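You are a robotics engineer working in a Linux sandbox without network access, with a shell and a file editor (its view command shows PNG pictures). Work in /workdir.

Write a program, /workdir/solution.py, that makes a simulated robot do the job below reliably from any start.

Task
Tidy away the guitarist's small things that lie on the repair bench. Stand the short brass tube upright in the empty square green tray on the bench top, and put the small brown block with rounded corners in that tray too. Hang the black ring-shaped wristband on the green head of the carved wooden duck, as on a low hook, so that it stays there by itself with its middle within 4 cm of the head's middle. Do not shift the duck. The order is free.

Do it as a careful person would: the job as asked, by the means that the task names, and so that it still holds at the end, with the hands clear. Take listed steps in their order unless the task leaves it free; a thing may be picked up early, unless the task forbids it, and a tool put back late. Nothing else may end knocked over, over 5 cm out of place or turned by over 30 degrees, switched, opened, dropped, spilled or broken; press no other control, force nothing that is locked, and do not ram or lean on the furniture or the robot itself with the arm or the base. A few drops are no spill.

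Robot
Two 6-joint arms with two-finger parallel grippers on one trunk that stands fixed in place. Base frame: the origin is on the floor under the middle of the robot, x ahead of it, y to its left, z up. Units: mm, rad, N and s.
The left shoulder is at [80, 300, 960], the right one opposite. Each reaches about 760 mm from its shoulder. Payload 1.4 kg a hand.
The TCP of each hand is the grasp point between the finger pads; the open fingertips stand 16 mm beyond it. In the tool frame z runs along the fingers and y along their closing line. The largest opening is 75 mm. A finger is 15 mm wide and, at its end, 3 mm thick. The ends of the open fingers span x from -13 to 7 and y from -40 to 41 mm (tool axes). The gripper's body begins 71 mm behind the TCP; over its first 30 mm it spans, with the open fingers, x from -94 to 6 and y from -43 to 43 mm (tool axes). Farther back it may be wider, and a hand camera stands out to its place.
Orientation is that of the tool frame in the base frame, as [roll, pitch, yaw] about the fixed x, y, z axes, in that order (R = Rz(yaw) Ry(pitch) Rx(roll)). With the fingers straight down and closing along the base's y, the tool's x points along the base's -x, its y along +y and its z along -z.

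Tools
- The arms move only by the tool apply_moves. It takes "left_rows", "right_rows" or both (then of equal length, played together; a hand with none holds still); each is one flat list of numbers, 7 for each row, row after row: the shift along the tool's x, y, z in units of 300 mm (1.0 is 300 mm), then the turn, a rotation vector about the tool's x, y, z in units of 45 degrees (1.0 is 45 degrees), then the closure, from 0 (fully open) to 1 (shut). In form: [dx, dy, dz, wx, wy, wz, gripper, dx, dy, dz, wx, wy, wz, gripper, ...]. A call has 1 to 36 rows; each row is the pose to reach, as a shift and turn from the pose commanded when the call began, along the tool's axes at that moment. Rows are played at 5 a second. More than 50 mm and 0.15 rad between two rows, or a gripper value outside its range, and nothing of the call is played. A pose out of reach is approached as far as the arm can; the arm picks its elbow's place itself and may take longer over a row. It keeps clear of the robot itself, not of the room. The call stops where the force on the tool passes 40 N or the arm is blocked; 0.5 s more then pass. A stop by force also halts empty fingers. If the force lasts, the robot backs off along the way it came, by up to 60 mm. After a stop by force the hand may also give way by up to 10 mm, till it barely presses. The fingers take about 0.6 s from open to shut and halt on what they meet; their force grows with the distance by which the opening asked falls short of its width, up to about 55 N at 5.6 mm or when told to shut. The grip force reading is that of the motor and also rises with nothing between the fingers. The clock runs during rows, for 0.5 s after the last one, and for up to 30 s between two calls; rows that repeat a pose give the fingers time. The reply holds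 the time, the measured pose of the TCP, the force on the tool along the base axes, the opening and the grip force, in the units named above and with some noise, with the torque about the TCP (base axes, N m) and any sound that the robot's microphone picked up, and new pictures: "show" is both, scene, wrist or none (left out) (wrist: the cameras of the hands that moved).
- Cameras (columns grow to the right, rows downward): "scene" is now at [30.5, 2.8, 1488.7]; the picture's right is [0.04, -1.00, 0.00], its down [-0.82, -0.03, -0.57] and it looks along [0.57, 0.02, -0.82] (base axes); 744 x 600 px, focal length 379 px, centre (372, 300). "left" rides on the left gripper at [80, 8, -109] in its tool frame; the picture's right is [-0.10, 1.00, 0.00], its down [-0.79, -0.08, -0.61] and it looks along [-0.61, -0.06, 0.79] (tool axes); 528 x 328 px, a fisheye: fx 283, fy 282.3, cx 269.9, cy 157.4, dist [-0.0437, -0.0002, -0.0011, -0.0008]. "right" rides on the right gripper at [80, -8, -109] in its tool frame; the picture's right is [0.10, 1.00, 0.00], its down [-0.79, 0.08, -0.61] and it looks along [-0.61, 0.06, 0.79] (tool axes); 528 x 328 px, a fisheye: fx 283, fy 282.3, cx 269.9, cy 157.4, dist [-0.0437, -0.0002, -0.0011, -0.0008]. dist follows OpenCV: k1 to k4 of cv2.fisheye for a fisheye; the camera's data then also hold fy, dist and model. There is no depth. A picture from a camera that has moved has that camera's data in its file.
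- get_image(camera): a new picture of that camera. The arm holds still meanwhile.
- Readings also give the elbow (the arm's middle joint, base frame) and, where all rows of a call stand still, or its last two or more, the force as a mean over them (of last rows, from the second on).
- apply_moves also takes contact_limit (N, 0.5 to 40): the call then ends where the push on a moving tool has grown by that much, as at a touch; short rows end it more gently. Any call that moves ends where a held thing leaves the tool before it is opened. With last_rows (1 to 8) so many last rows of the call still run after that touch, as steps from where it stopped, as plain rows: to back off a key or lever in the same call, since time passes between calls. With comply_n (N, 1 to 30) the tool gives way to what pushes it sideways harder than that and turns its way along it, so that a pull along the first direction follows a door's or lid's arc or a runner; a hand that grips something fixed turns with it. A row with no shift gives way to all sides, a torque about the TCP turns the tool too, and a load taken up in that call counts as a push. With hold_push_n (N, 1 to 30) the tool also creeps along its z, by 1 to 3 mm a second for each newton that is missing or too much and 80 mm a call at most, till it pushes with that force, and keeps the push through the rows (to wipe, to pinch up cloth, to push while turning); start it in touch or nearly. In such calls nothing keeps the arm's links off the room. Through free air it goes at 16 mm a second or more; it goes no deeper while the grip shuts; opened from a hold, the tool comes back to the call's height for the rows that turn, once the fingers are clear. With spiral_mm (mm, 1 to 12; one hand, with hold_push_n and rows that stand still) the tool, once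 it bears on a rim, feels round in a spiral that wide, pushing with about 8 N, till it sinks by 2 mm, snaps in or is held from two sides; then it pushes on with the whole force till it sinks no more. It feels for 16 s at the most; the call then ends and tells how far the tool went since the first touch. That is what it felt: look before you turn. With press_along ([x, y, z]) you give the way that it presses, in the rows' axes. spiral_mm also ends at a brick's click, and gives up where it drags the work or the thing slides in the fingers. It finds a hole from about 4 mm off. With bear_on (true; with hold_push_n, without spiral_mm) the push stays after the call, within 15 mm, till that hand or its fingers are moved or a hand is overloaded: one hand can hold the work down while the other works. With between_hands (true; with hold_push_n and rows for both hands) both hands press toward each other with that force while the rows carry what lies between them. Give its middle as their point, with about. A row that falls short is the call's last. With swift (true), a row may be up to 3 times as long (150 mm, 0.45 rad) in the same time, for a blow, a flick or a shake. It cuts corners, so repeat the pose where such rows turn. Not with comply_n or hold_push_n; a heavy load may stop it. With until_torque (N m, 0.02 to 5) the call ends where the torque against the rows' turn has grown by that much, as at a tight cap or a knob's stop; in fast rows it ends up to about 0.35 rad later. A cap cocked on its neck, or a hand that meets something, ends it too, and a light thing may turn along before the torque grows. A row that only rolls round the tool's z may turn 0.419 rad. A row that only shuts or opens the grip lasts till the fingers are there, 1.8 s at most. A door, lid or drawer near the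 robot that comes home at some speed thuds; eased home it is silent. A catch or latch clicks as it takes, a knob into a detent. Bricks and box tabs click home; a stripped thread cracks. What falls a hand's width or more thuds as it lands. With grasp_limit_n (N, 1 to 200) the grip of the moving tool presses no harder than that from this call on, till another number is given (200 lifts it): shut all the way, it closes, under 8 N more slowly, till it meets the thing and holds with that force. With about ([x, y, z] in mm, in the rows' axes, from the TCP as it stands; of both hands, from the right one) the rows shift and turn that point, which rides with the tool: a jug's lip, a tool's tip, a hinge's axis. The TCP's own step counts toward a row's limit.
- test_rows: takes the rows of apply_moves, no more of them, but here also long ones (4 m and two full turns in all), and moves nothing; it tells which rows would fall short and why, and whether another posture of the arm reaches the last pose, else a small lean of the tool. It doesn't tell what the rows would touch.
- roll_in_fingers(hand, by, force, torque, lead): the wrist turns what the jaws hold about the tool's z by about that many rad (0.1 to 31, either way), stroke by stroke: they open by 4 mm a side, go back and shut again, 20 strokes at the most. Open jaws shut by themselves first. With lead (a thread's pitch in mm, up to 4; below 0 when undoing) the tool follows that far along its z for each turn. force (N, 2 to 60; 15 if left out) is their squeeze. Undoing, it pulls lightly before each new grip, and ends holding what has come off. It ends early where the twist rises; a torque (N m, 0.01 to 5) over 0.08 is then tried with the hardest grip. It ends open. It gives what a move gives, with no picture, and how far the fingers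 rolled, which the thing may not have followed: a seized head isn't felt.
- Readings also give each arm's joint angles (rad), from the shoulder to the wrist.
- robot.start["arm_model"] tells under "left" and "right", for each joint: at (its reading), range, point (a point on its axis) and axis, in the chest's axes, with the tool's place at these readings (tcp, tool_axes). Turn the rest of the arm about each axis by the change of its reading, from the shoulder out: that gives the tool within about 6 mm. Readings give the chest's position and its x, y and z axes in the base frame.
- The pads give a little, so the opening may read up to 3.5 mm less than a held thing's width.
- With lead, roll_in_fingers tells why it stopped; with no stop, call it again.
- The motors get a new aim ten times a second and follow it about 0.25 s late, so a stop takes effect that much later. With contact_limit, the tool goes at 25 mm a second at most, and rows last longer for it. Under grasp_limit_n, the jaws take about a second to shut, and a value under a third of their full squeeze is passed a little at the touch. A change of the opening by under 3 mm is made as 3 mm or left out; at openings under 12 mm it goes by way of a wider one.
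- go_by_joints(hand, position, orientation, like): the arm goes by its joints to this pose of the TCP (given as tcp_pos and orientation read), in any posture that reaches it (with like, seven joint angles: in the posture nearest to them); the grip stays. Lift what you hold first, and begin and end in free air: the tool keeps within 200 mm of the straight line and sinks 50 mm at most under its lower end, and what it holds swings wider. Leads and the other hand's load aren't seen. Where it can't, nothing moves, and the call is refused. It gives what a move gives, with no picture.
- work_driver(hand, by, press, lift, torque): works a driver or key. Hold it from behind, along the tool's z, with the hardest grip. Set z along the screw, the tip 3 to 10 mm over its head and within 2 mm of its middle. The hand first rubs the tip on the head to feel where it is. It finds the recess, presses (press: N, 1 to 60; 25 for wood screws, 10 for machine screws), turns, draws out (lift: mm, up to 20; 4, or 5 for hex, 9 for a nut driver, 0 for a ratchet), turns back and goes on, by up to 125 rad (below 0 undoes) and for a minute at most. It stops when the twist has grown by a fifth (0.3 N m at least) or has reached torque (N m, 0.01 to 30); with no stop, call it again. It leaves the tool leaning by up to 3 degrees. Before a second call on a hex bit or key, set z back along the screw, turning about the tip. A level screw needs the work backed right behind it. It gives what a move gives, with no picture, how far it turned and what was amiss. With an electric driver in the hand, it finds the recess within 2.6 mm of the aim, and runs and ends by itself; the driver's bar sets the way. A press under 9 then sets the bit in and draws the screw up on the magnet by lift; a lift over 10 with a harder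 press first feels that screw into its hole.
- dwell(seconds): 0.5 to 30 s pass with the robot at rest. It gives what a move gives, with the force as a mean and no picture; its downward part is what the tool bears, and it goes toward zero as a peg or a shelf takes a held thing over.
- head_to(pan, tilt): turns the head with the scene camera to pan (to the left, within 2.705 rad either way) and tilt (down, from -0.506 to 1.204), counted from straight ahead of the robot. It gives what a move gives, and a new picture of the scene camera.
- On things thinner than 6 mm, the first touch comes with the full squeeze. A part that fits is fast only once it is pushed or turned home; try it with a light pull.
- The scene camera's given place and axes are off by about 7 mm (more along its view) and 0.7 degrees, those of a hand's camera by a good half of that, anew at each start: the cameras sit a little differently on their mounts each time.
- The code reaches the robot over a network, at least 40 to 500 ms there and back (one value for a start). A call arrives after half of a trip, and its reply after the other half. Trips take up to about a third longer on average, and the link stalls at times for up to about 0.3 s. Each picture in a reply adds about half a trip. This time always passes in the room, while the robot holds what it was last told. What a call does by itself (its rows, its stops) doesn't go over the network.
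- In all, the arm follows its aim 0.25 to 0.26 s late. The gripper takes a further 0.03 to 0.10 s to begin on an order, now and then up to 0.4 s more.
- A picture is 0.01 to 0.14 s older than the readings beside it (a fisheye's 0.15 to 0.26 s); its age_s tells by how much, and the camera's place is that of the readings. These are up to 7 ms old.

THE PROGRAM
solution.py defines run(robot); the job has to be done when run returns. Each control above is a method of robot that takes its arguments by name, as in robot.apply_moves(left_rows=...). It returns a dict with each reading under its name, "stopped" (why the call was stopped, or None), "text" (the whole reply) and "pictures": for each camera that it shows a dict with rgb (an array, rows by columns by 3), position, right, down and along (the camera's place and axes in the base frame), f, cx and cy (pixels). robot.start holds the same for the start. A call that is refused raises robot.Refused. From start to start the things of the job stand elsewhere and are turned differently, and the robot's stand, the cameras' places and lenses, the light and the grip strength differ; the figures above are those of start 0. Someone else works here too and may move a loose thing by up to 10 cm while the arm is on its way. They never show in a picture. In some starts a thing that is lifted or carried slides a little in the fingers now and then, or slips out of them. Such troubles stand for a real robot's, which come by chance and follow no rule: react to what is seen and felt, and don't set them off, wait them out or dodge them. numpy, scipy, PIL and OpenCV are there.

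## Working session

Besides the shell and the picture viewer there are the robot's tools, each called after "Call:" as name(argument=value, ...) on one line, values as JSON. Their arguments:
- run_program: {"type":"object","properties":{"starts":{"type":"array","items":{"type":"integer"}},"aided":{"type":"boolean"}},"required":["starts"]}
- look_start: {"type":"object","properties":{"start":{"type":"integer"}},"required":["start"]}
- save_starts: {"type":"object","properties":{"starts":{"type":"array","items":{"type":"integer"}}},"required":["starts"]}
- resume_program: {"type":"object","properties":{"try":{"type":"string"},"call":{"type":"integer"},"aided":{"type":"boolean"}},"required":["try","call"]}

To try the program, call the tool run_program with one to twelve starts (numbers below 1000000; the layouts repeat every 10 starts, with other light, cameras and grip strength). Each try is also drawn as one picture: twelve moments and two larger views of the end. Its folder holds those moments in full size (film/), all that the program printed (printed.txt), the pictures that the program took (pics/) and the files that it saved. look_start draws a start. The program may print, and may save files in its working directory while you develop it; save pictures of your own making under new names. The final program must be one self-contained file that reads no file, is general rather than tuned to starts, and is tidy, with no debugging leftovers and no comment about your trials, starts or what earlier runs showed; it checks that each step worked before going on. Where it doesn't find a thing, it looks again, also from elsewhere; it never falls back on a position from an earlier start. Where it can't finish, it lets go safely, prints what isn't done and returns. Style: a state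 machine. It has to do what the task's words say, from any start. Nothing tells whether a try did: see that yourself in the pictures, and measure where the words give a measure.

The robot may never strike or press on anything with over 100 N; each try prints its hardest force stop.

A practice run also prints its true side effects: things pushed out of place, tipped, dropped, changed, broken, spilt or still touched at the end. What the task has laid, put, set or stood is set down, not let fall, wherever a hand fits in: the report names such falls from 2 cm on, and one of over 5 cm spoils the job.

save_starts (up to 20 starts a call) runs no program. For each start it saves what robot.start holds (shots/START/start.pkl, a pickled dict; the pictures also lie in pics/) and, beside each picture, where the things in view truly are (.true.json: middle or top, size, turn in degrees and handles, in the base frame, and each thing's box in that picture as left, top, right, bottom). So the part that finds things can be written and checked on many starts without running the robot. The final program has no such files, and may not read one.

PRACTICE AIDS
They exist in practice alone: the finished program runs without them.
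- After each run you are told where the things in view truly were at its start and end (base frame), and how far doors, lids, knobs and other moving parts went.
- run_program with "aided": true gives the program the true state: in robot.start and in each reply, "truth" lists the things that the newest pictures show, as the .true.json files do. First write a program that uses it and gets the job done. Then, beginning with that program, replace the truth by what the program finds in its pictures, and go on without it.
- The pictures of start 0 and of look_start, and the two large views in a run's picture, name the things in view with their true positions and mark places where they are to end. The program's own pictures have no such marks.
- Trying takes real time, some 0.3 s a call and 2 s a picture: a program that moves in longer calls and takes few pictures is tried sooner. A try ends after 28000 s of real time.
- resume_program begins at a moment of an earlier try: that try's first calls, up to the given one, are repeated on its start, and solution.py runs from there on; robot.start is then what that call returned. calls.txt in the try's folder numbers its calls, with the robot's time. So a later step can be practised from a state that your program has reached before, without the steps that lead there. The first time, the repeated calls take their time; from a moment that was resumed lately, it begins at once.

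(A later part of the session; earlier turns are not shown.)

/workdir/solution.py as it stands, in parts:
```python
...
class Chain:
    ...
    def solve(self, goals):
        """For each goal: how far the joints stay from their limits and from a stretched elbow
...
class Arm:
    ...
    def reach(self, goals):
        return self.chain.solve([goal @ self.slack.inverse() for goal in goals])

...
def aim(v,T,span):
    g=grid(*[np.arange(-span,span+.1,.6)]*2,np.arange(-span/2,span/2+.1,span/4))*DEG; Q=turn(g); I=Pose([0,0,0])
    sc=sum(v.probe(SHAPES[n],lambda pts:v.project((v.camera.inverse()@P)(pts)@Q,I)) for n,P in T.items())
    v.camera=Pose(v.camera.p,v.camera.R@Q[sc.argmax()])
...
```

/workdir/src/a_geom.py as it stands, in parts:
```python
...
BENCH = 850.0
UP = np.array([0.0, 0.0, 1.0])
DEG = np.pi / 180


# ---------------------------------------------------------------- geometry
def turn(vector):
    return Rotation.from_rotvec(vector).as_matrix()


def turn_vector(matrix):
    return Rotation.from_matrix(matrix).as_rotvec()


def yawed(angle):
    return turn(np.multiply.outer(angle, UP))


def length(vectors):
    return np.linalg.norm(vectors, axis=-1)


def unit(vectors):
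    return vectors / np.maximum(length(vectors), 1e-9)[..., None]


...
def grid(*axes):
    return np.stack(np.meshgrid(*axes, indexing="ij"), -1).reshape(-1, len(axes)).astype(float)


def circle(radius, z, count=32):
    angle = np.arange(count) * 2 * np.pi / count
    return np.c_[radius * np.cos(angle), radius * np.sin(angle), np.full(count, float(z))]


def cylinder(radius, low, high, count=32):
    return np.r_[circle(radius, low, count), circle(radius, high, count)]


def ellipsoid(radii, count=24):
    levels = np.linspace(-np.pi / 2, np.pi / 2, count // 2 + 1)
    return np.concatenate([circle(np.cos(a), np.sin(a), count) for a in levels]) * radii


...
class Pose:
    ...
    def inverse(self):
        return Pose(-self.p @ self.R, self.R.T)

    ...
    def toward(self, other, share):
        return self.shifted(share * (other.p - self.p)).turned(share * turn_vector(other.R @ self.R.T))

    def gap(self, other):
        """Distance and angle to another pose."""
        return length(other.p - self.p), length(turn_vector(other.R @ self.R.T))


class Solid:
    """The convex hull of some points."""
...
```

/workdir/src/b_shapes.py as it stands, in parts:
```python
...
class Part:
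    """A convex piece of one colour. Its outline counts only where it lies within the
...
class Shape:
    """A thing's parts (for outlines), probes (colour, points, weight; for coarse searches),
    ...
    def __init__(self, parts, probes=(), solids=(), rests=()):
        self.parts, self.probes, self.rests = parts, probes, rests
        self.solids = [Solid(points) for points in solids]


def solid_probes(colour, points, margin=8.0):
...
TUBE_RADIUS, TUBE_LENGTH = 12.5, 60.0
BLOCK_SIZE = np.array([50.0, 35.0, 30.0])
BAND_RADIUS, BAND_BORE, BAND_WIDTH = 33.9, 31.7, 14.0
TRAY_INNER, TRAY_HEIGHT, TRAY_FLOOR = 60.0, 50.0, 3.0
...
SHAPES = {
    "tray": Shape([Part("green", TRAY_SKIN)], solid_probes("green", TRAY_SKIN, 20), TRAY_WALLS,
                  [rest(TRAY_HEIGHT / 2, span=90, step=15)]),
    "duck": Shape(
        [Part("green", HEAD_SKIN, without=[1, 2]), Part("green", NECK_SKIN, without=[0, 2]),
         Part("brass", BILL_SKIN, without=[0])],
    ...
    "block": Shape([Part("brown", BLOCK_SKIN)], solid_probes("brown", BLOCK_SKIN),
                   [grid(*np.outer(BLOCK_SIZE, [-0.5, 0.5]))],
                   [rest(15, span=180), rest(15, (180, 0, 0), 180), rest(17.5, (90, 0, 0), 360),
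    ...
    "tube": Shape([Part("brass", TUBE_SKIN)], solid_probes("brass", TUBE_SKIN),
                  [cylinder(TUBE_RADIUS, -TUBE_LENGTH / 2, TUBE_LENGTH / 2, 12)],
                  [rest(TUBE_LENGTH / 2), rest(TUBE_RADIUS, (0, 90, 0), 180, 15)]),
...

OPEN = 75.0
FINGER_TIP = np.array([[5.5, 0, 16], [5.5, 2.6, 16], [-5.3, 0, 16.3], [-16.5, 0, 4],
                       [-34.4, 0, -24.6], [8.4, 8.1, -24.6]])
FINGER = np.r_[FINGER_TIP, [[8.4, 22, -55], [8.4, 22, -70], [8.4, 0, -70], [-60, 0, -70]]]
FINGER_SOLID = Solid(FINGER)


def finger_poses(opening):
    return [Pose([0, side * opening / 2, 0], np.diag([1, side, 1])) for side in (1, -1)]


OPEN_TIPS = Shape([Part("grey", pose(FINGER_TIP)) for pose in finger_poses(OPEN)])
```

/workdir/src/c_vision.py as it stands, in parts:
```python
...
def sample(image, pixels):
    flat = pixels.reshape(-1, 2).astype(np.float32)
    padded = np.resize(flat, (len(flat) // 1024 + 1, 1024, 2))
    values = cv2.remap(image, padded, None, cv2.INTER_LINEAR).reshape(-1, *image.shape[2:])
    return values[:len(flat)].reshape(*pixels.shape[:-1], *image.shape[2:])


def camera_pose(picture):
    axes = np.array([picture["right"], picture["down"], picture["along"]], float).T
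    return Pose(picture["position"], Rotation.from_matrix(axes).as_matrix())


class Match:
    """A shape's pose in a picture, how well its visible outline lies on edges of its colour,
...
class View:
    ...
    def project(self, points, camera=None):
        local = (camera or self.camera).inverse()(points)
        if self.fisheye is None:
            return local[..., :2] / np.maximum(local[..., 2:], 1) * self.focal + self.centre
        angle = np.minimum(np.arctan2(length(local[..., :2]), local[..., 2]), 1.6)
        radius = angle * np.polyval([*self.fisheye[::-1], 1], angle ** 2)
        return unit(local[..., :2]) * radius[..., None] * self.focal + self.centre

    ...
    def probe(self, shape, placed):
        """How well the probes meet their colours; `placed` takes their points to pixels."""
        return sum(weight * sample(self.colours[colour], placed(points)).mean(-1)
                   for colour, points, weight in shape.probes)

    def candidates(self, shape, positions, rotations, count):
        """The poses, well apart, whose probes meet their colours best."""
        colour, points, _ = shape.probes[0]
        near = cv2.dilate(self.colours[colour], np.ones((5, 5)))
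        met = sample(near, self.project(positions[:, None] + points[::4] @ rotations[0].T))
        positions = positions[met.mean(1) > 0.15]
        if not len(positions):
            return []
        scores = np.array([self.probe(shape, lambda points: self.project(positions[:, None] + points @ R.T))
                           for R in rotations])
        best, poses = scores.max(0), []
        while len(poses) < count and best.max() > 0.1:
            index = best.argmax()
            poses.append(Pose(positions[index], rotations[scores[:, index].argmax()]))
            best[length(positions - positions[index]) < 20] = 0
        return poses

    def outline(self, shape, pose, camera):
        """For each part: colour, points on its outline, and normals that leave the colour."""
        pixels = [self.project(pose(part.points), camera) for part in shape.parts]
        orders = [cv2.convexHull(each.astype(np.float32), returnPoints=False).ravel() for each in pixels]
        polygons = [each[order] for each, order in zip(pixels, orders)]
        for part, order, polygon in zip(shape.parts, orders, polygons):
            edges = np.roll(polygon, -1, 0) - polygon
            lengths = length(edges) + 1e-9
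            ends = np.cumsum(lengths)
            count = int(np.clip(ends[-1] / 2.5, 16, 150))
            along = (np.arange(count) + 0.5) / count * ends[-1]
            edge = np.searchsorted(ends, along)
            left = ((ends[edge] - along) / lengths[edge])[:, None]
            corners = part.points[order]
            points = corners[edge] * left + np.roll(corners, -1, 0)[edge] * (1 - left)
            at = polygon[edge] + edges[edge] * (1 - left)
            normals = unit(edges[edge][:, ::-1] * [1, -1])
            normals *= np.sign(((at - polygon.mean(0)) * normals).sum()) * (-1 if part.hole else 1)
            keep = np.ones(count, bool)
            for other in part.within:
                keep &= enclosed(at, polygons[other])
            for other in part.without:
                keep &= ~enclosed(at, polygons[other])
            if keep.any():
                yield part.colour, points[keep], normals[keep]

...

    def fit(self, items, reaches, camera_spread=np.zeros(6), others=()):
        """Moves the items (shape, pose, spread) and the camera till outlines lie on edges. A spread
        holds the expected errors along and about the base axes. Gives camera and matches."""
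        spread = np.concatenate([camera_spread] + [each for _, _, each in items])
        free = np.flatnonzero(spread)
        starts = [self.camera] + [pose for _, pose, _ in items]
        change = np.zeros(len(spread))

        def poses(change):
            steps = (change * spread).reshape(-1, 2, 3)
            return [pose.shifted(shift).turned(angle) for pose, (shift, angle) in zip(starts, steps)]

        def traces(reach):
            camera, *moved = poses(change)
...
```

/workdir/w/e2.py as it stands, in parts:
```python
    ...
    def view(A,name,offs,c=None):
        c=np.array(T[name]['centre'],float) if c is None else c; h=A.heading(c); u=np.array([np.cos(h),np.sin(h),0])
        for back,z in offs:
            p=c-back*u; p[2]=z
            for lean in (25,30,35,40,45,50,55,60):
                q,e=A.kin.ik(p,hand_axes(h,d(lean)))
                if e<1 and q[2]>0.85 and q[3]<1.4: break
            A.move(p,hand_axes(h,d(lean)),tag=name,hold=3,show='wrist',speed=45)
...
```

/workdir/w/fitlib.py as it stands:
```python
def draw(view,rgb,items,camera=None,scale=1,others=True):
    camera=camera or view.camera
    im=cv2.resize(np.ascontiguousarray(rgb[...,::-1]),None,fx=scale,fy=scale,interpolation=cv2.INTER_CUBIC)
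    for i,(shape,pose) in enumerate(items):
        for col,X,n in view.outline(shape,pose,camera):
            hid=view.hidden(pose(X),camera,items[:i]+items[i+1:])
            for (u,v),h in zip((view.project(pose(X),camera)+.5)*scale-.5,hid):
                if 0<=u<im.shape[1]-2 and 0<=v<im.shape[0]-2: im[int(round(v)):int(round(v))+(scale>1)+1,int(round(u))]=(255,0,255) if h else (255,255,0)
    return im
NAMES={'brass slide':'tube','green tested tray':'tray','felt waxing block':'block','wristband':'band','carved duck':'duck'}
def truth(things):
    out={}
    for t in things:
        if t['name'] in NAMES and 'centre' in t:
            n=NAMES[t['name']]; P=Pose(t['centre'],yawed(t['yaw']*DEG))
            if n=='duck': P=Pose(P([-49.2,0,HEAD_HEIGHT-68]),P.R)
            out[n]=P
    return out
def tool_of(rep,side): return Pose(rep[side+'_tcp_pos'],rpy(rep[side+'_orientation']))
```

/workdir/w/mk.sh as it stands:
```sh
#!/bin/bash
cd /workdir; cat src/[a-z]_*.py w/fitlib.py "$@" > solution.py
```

View /workdir/w/sheet.png

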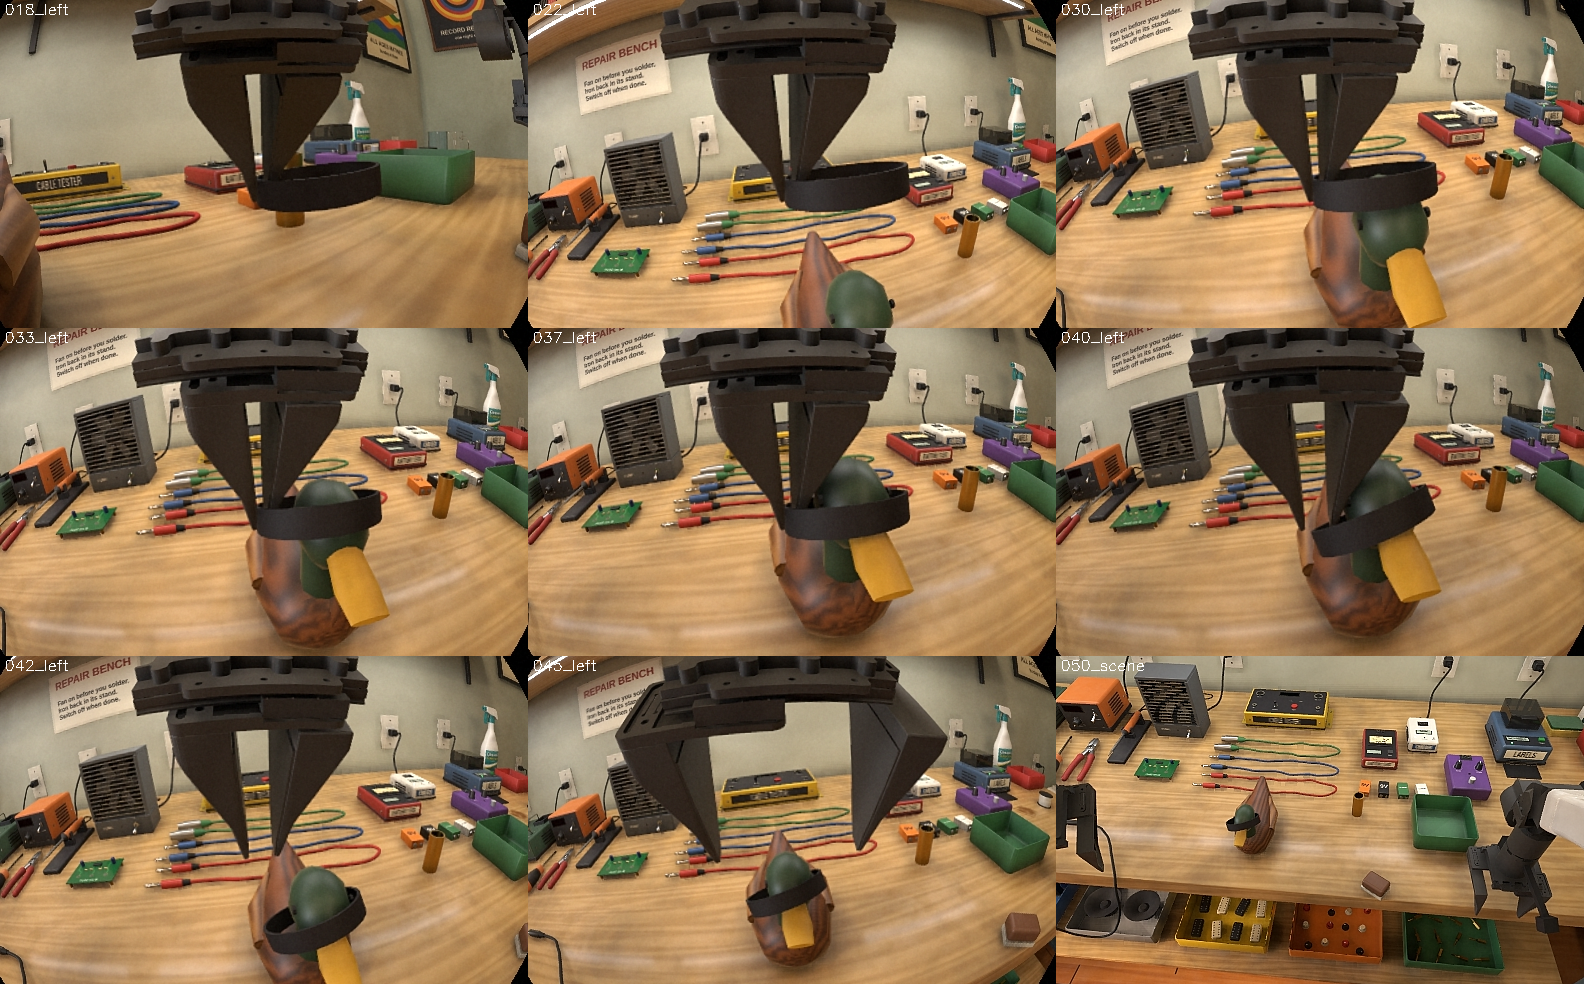

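```bash
cd /workdir
python3 - <<'E'
s=open('src/b_shapes.py').read()
s=s.replace('''        self.solids = [Solid(points) for points in solids]
''','''        self.solids = [Solid(points) for points in solids]
        self.corners = np.concatenate(solids) if solids else None
''')
s=s.replace('''[grid(*np.outer(BLOCK_SIZE, [-0.5, 0.5]))]''','''[grid(*np.outer(BLOCK_SIZE, np.linspace(-0.5, 0.5, 3)))]''')
s=s.replace('''[cylinder(TUBE_RADIUS, -TUBE_LENGTH / 2, TUBE_LENGTH / 2, 12)],''','''[np.concatenate([circle(TUBE_RADIUS, z, 12) for z in np.linspace(-0.5, 0.5, 4) * TUBE_LENGTH])],''')
s=s[:s.index('OPEN = 75.0')]+'''OPEN = 75.0
FINGER_TIP = np.array([[5.5, 0, 16], [5.5, 2.6, 16], [-5.3, 0, 16.3], [-16.5, 0, 4],
                       [-34.4, 0, -24.6], [8.4, 8.1, -24.6]])
FINGER = np.r_[FINGER_TIP, [[8.4, 22, -55], [8.4, 22, -70], [8.4, 0, -70], [-60, 0, -70]]]
FINGER_SOLID = Solid(FINGER)
FINGER_EDGES = np.concatenate([np.linspace(*ends) for ends in (
    ([6, 0, 16], [8, 0, -55], 8), ([6, 3, 16], [8, 8, -20], 5), ([8, 10, -27], [8, 22, -55], 4),
    ([-6, 0, 16], [-18, 0, 3], 3), ([-6, 3, 16], [-18, 6, 3], 3), ([-23, 0, -5], [-55, 0, -55], 5),
    ([-23, 8, -5], [-55, 20, -55], 5))])
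HAND_BODY = np.r_[grid([-94, -60, -26, 8], np.linspace(-60, 60, 5), [-60]), grid([-94, 8], [-60, 0, 60], [-100]),
                  grid([30, 55], [0], [-116]), ellipsoid([15, 23, 15], 8)[7:-7] + [86, 0, -116],
                  np.concatenate([circle(35, z, 6) for z in (-140, -190, -240)]) - [44, 0, 0]]


def finger_poses(opening):
    return [Pose([0, side * opening / 2, 0], np.diag([1, side, 1])) for side in (1, -1)]


OPEN_TIPS = Shape([Part("grey", pose(FINGER_TIP)) for pose in finger_poses(OPEN)])
'''
open('src/b_shapes.py','w').write(s)

s=open('src/c_vision.py').read()
a=s.index('    def candidates('); b=s.index('    def outline(')
s=s[:a]+'''    def aim(self, placed):
        """Turns the camera to where the probes of the placed shapes meet their colours best."""
        swing = np.arange(-13, 13.1, 0.65)
        turns = turn(grid(swing, swing, np.linspace(-6, 6, 5)) * DEG)
        scores = 0
        for shape, pose in placed:
            local = self.camera.inverse() @ pose
            scores += self.probe(shape, lambda points: self.project(self.camera(local(points) @ turns)))
        self.camera = self.camera @ Pose(np.zeros(3), turns[scores.argmax()])

    def spots(self, shape, positions, rotations, count):
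        """The positions, well apart, where the shape's probes meet their colours best."""
        colour, points, _ = shape.probes[0]
        near = cv2.dilate(self.colours[colour], np.ones((5, 5)))
        met = sample(near, self.project(positions[:, None] + points[::4] @ rotations[0].T))
        positions = positions[met.mean(1) > 0.15]
        if not len(positions):
            return
        scores = np.max([self.probe(shape, lambda points: self.project(positions[:, None] + points @ R.T))
                         for R in rotations], axis=0)
        enough = max(0.1, 0.4 * scores.max())
        for _ in range(count):
            if scores.max() < enough:
                return
            spot = positions[scores.argmax()]
            scores[length(positions - spot) < 20] = 0
            yield spot

'''+s[b:]
s=s.replace('''    def fit(self, items, reaches, camera_spread=np.zeros(6), others=()):''','''    def fit(self, camera, items, reaches, camera_spread=np.zeros(6), others=()):''')
s=s.replace("starts = [self.camera] +","starts = [camera] +")
open('src/c_vision.py','w').write(s)
E
cat > src/d_arm.py <<'E'


# ---------------------------------------------------------------- arms

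class Trouble(Exception):
    """A step did not go as planned."""


def hand_axes(heading, lean):
    """The fingers lean from straight down towards the heading, and close across it."""
    return yawed(heading) @ turn([0, -lean, 0]) @ np.diag([-1.0, 1.0, -1.0])


def ahead(tool):
    """The level direction that a hand is heading in."""
    return unit(np.cross(tool.R[:, 1], UP))


class Chain:
    """An arm's kinematics as its motors read it, for many postures at once."""

    def __init__(self, start, side):
        model, chest = start["arm_model"][side], np.array(start["chest position"])
        moving = np.ptp(model["range"], axis=1) > 0
        self.zero, self.limits, points, axes = (
            np.array(model[key])[moving] for key in ("at", "range", "point", "axis"))
        self.points, self.axes = points + chest, unit(axes)
        self.tool = Pose(model["tcp"] + chest, orthonormal(model["tool_axes"]))

    def forward(self, angles):
        """The tool's positions and axes, and each joint's point and axis."""
        R, shift, points, axes = np.eye(3)[None].repeat(len(angles), 0), 0, [], []
        for point, axis, change in zip(self.points, self.axes, (angles - self.zero).T):
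            points.append(R @ point + shift)
            axes.append(R @ axis)
            R = R @ turn(change[:, None] * axis)
            shift = points[-1] - R @ point
        return R @ self.tool.p + shift, R @ self.tool.R, np.stack(points, 1), np.stack(axes, 1)

    def spare(self, goals):
        """For each goal, how far the joints stay from their limits and from a stretched elbow;
        negative where it is out of reach."""
        positions, rotations = np.array([g.p for g in goals]), np.array([g.R for g in goals])
        angles = np.tile(self.zero, (len(goals), 1))
        for _ in range(14):
            p, R, points, axes = self.forward(angles)
            miss = np.c_[(positions - p) / 200, turn_vector(rotations @ R.transpose(0, 2, 1))]
            slope = np.concatenate([np.cross(axes, p[:, None] - points) / 200, axes], 2)
            step = np.linalg.solve(slope @ slope.transpose(0, 2, 1) + 1e-3 * np.eye(6), slope @ miss[..., None])
            angles += step[..., 0] * 0.4 / np.maximum(0.4, abs(step).max(1))
        spare = np.minimum(angles - self.limits[:, 0], self.limits[:, 1] - angles)
        spare[:, 2] = (angles[:, 2] - 0.4) / 2
        return spare.min(1) - 10 * length(miss)


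class Arm:
    """One hand. `slack` takes the tool as read to the tool as it truly stands; `mount` is the
    camera and `grip` the held thing, both in the tool frame."""

    def __init__(self, robot, side):
        self.robot, self.side = robot, side
        self.outward = 1 if side == "left" else -1
        self.chain = Chain(robot.start, side)
        self.slack, self.mount = Pose(np.zeros(3)), None
        self.closure, self.held, self.grip, self.held_width = 0.0, None, None, 0.0
        self.note(robot.start)

    def note(self, reply):
        axes = Rotation.from_euler("xyz", reply[f"{self.side}_orientation"]).as_matrix()
        self.reading = Pose(reply[f"{self.side}_tcp_pos"], axes)
        self.opening = reply[f"{self.side}_grip_width"]

    @property
    def tool(self):
        return self.reading @ self.slack

    @property
    def slipped(self):
        return self.held is not None and self.opening < 0.45 * self.held_width

    def heading(self, point):
        x, y, _ = point - self.chain.points[0]
        return np.arctan2(y, x)

    def spare(self, goals):
        return self.chain.spare([goal @ self.slack.inverse() for goal in goals])

    def play(self, poses, **options):
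        rows = []
        for pose in poses:
            step = self.tool.inverse() @ pose
            step = self.slack @ step @ self.slack.inverse()
            rows += [*step.p / 300, *turn_vector(step.R) / (45 * DEG), self.closure]
        reply = self.robot.apply_moves(**{f"{self.side}_rows": [float(x) for x in rows]}, **options)
        self.note(reply)
        if self.slipped:
            raise Trouble(f"the {self.held} slipped out of the fingers")
        if reply["stopped"]:
            raise Trouble(f"the {self.side} hand was stopped: {reply['stopped']}")
        return reply

    def move(self, goal, pace=25.0):
        """Goes to the goal on a straight line, at `pace` mm a row."""
        distance, angle = self.tool.gap(goal)
        count = int(max(distance / pace, angle / (0.004 * pace))) + 1
        poses = [self.tool.toward(goal, min(1, (row + 1) / count)) for row in range(count + 1)]
        for first in range(0, len(poses), 36):
            self.play(poses[first:first + 36])

    def settle(self, goal, tolerance, tries=7):
        """Closes in on the goal till the readings agree. Friction can end a long step short or
        carry it too far, so the last stretch is a slow step of its own."""
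        for _ in range(tries):
            distance, angle = self.tool.gap(goal)
            if distance < tolerance and angle < 0.01 * tolerance:
                return
            if distance > 14 and tolerance < 4:
                self.move(self.tool.toward(goal, 1 - 8 / distance), pace=10)
            else:
                self.move(goal, pace=4 * tolerance)
        if self.tool.gap(goal)[0] > tolerance + 5:
            raise Trouble(f"the {self.side} hand does not get to its place")

    def set_opening(self, opening, **options):
        self.closure = float(1 - min(opening, OPEN) / OPEN)
        self.play([self.tool] * 5, **options)

    def picture(self):
        return self.play([self.tool], show="wrist")["pictures"][self.side]
E
cat > src/e_bench.py <<'E'


# ---------------------------------------------------------------- the bench

TRACKING, REFINING = (14, 10, 7, 5, 3, 2), (7, 4, 3, 2)
SEEN, SURE = 0.3, 0.55


class Bench:
    """Where the things are. A lost thing keeps its last pose as an obstacle till it is found."""

    def __init__(self):
        self.poses, self.lost = {}, set(SHAPES)

    def placed(self, but=()):
        return [(SHAPES[name], pose) for name, pose in self.poses.items() if name not in but]

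    def ground(self, points):
        if "tray" not in self.poses:
            return BENCH
        return BENCH + TRAY_FLOOR * (abs(self.poses["tray"].inverse()(points)[..., :2]).max(-1) < TRAY_INNER)

    def clearance(self, clouds, but=()):
        """For each cloud of points, its distance from the things, up to 50 mm."""
        room = np.full(clouds.shape[:-1], 50.0)
        for shape, pose in self.placed(but):
            local = pose.inverse()(clouds)
            near = ((local > shape.corners.min(0) - 50) & (local < shape.corners.max(0) + 50)).all(-1)
            room[near] = np.min([room[near]] + [solid.distance(local[near]) for solid in shape.solids], axis=0)
        return room.min(-1)

    def done(self, name):
        if self.lost & {name, DESTINATION[name]} or name not in self.poses:
            return False
        pose = self.poses[name]
        if name == "band":
            local = self.poses["duck"].inverse() @ pose
            return length(local.p) < 30 and abs(local.p[:2]).max() < 20
        return self.ground(pose.p) > BENCH and (name == "block" or abs(pose.R[2, 2]) > 0.98)

    @staticmethod
    def spread(name, pose, distance):
        """How far a thing may be from its pose: one that rests only slides and turns."""
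        if name == "band" and pose.p[2] > BENCH + 2 * BAND_WIDTH:
            return np.repeat([min(distance, 4), 0.2], 3)
        is_round = name in ("band", "tube") and abs(pose.R[2, 2]) > 0.9
        return np.array([distance, distance, 0, 0, 0, 0 if is_round else 0.025 * distance])

    def guesses(self, view, name):
        """Lists of poses that a thing may have in a picture, the likeliest list first."""
        shape = SHAPES[name]
        for height, axes, yaws in shape.rests:
            positions = grid(np.arange(360, 790, 4), np.arange(-480, 480, 4), [height])
            positions[:, 2] += BENCH if name in ("tray", "duck") else self.ground(positions)
            rotations = yawed(yaws) @ axes
            yield [Pose(spot, R) for spot in view.spots(shape, positions, rotations, 4) for R in rotations]
        if name == "band" and "duck" not in self.lost:
            yield [self.poses["duck"] @ Pose([-2, -0.2 * roll, z], turn(np.array([roll, pitch, 0]) * DEG))
                   for roll in (-20, 0, 20) for z, pitch in ((-12, 28), (0, 20), (8, -15))]

    def search(self, view, name):
        """The best match of a thing anywhere in a picture."""
        shape, but = SHAPES[name], self.lost | {name}
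        best, handicap = Match(None, 0, 0), 0
        for poses in self.guesses(view, name):
            for pose in poses:
                item = shape, pose, self.spread(name, pose, 12)
                _, (match,) = view.fit(view.camera, [item], REFINING, others=self.placed(but))
                if (match.quality > best.quality + handicap and match.visible > 0.3
                        and self.clearance(match.pose(shape.probes[0][1]), but) > -8):
                    best, handicap = match, 0
            if best.quality > 0.65:
                break
            handicap = 0.05
        return best

    def align(self, view, camera, camera_spread, wanted):
        """Fits the camera and all things that are not lost to a picture."""
        names = [name for name in self.poses if name not in self.lost]
        if not names:
            return {}
        items = [(SHAPES[name], self.poses[name],
                  self.spread(name, self.poses[name], 10 if name in wanted else 2)) for name in names]
        view.camera, matches = view.fit(camera, items, TRACKING, camera_spread)
        return dict(zip(names, matches))

    def update(self, view, camera_spread, wanted=()):
        """Brings the things' poses and the view's camera up to date; tells which things it shows."""
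        camera, wanted = view.camera, set(wanted)
        matches = self.align(view, camera, camera_spread, wanted)
        gone = {name for name, match in matches.items()
                if match.visible > 0.3 and match.quality < (SEEN if name in wanted else 0.2)}
        if gone:
            self.lost |= gone
            view.camera = camera
            matches = self.align(view, camera, camera_spread, wanted)
        found = set()
        for name in SHAPES:
            doubtful = name in wanted and name in matches and matches[name].quality < SURE
            if name in self.lost or doubtful:
                match = self.search(view, name)
                if match.quality > (matches[name].quality + 0.1 if doubtful else SEEN + 0.1):
                    self.poses[name] = match.pose
                    self.lost.discard(name)
                    found.add(name)
        if found:
            matches = self.align(view, camera, camera_spread, wanted | found)
        shown = {name for name, match in matches.items() if match.visible > 0.15 and match.quality > SEEN}
        self.poses.update({name: matches[name].pose for name in shown})
        return shown | found
E
python3 - <<'E'
s=open('/workdir/src/a_geom.py').read()
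s=s.replace('''def yawed(angle):''','''def orthonormal(axes):
    return Rotation.from_matrix(np.transpose(axes)).as_matrix()


def yawed(angle):''')
s=s.replace('''DEG = np.pi / 180
''','''DEG = np.pi / 180
DESTINATION = {"block": "tray", "tube": "tray", "band": "duck"}
''')
open('/workdir/src/a_geom.py','w').write(s)
s=open('/workdir/src/c_vision.py').read()
s=s.replace('''    axes = np.array([picture["right"], picture["down"], picture["along"]], float).T
    return Pose(picture["position"], Rotation.from_matrix(axes).as_matrix())''','''    return Pose(picture["position"], orthonormal([picture["right"], picture["down"], picture["along"]]))''')
open('/workdir/src/c_vision.py','w').write(s)
E
```

```text
(no output)
```

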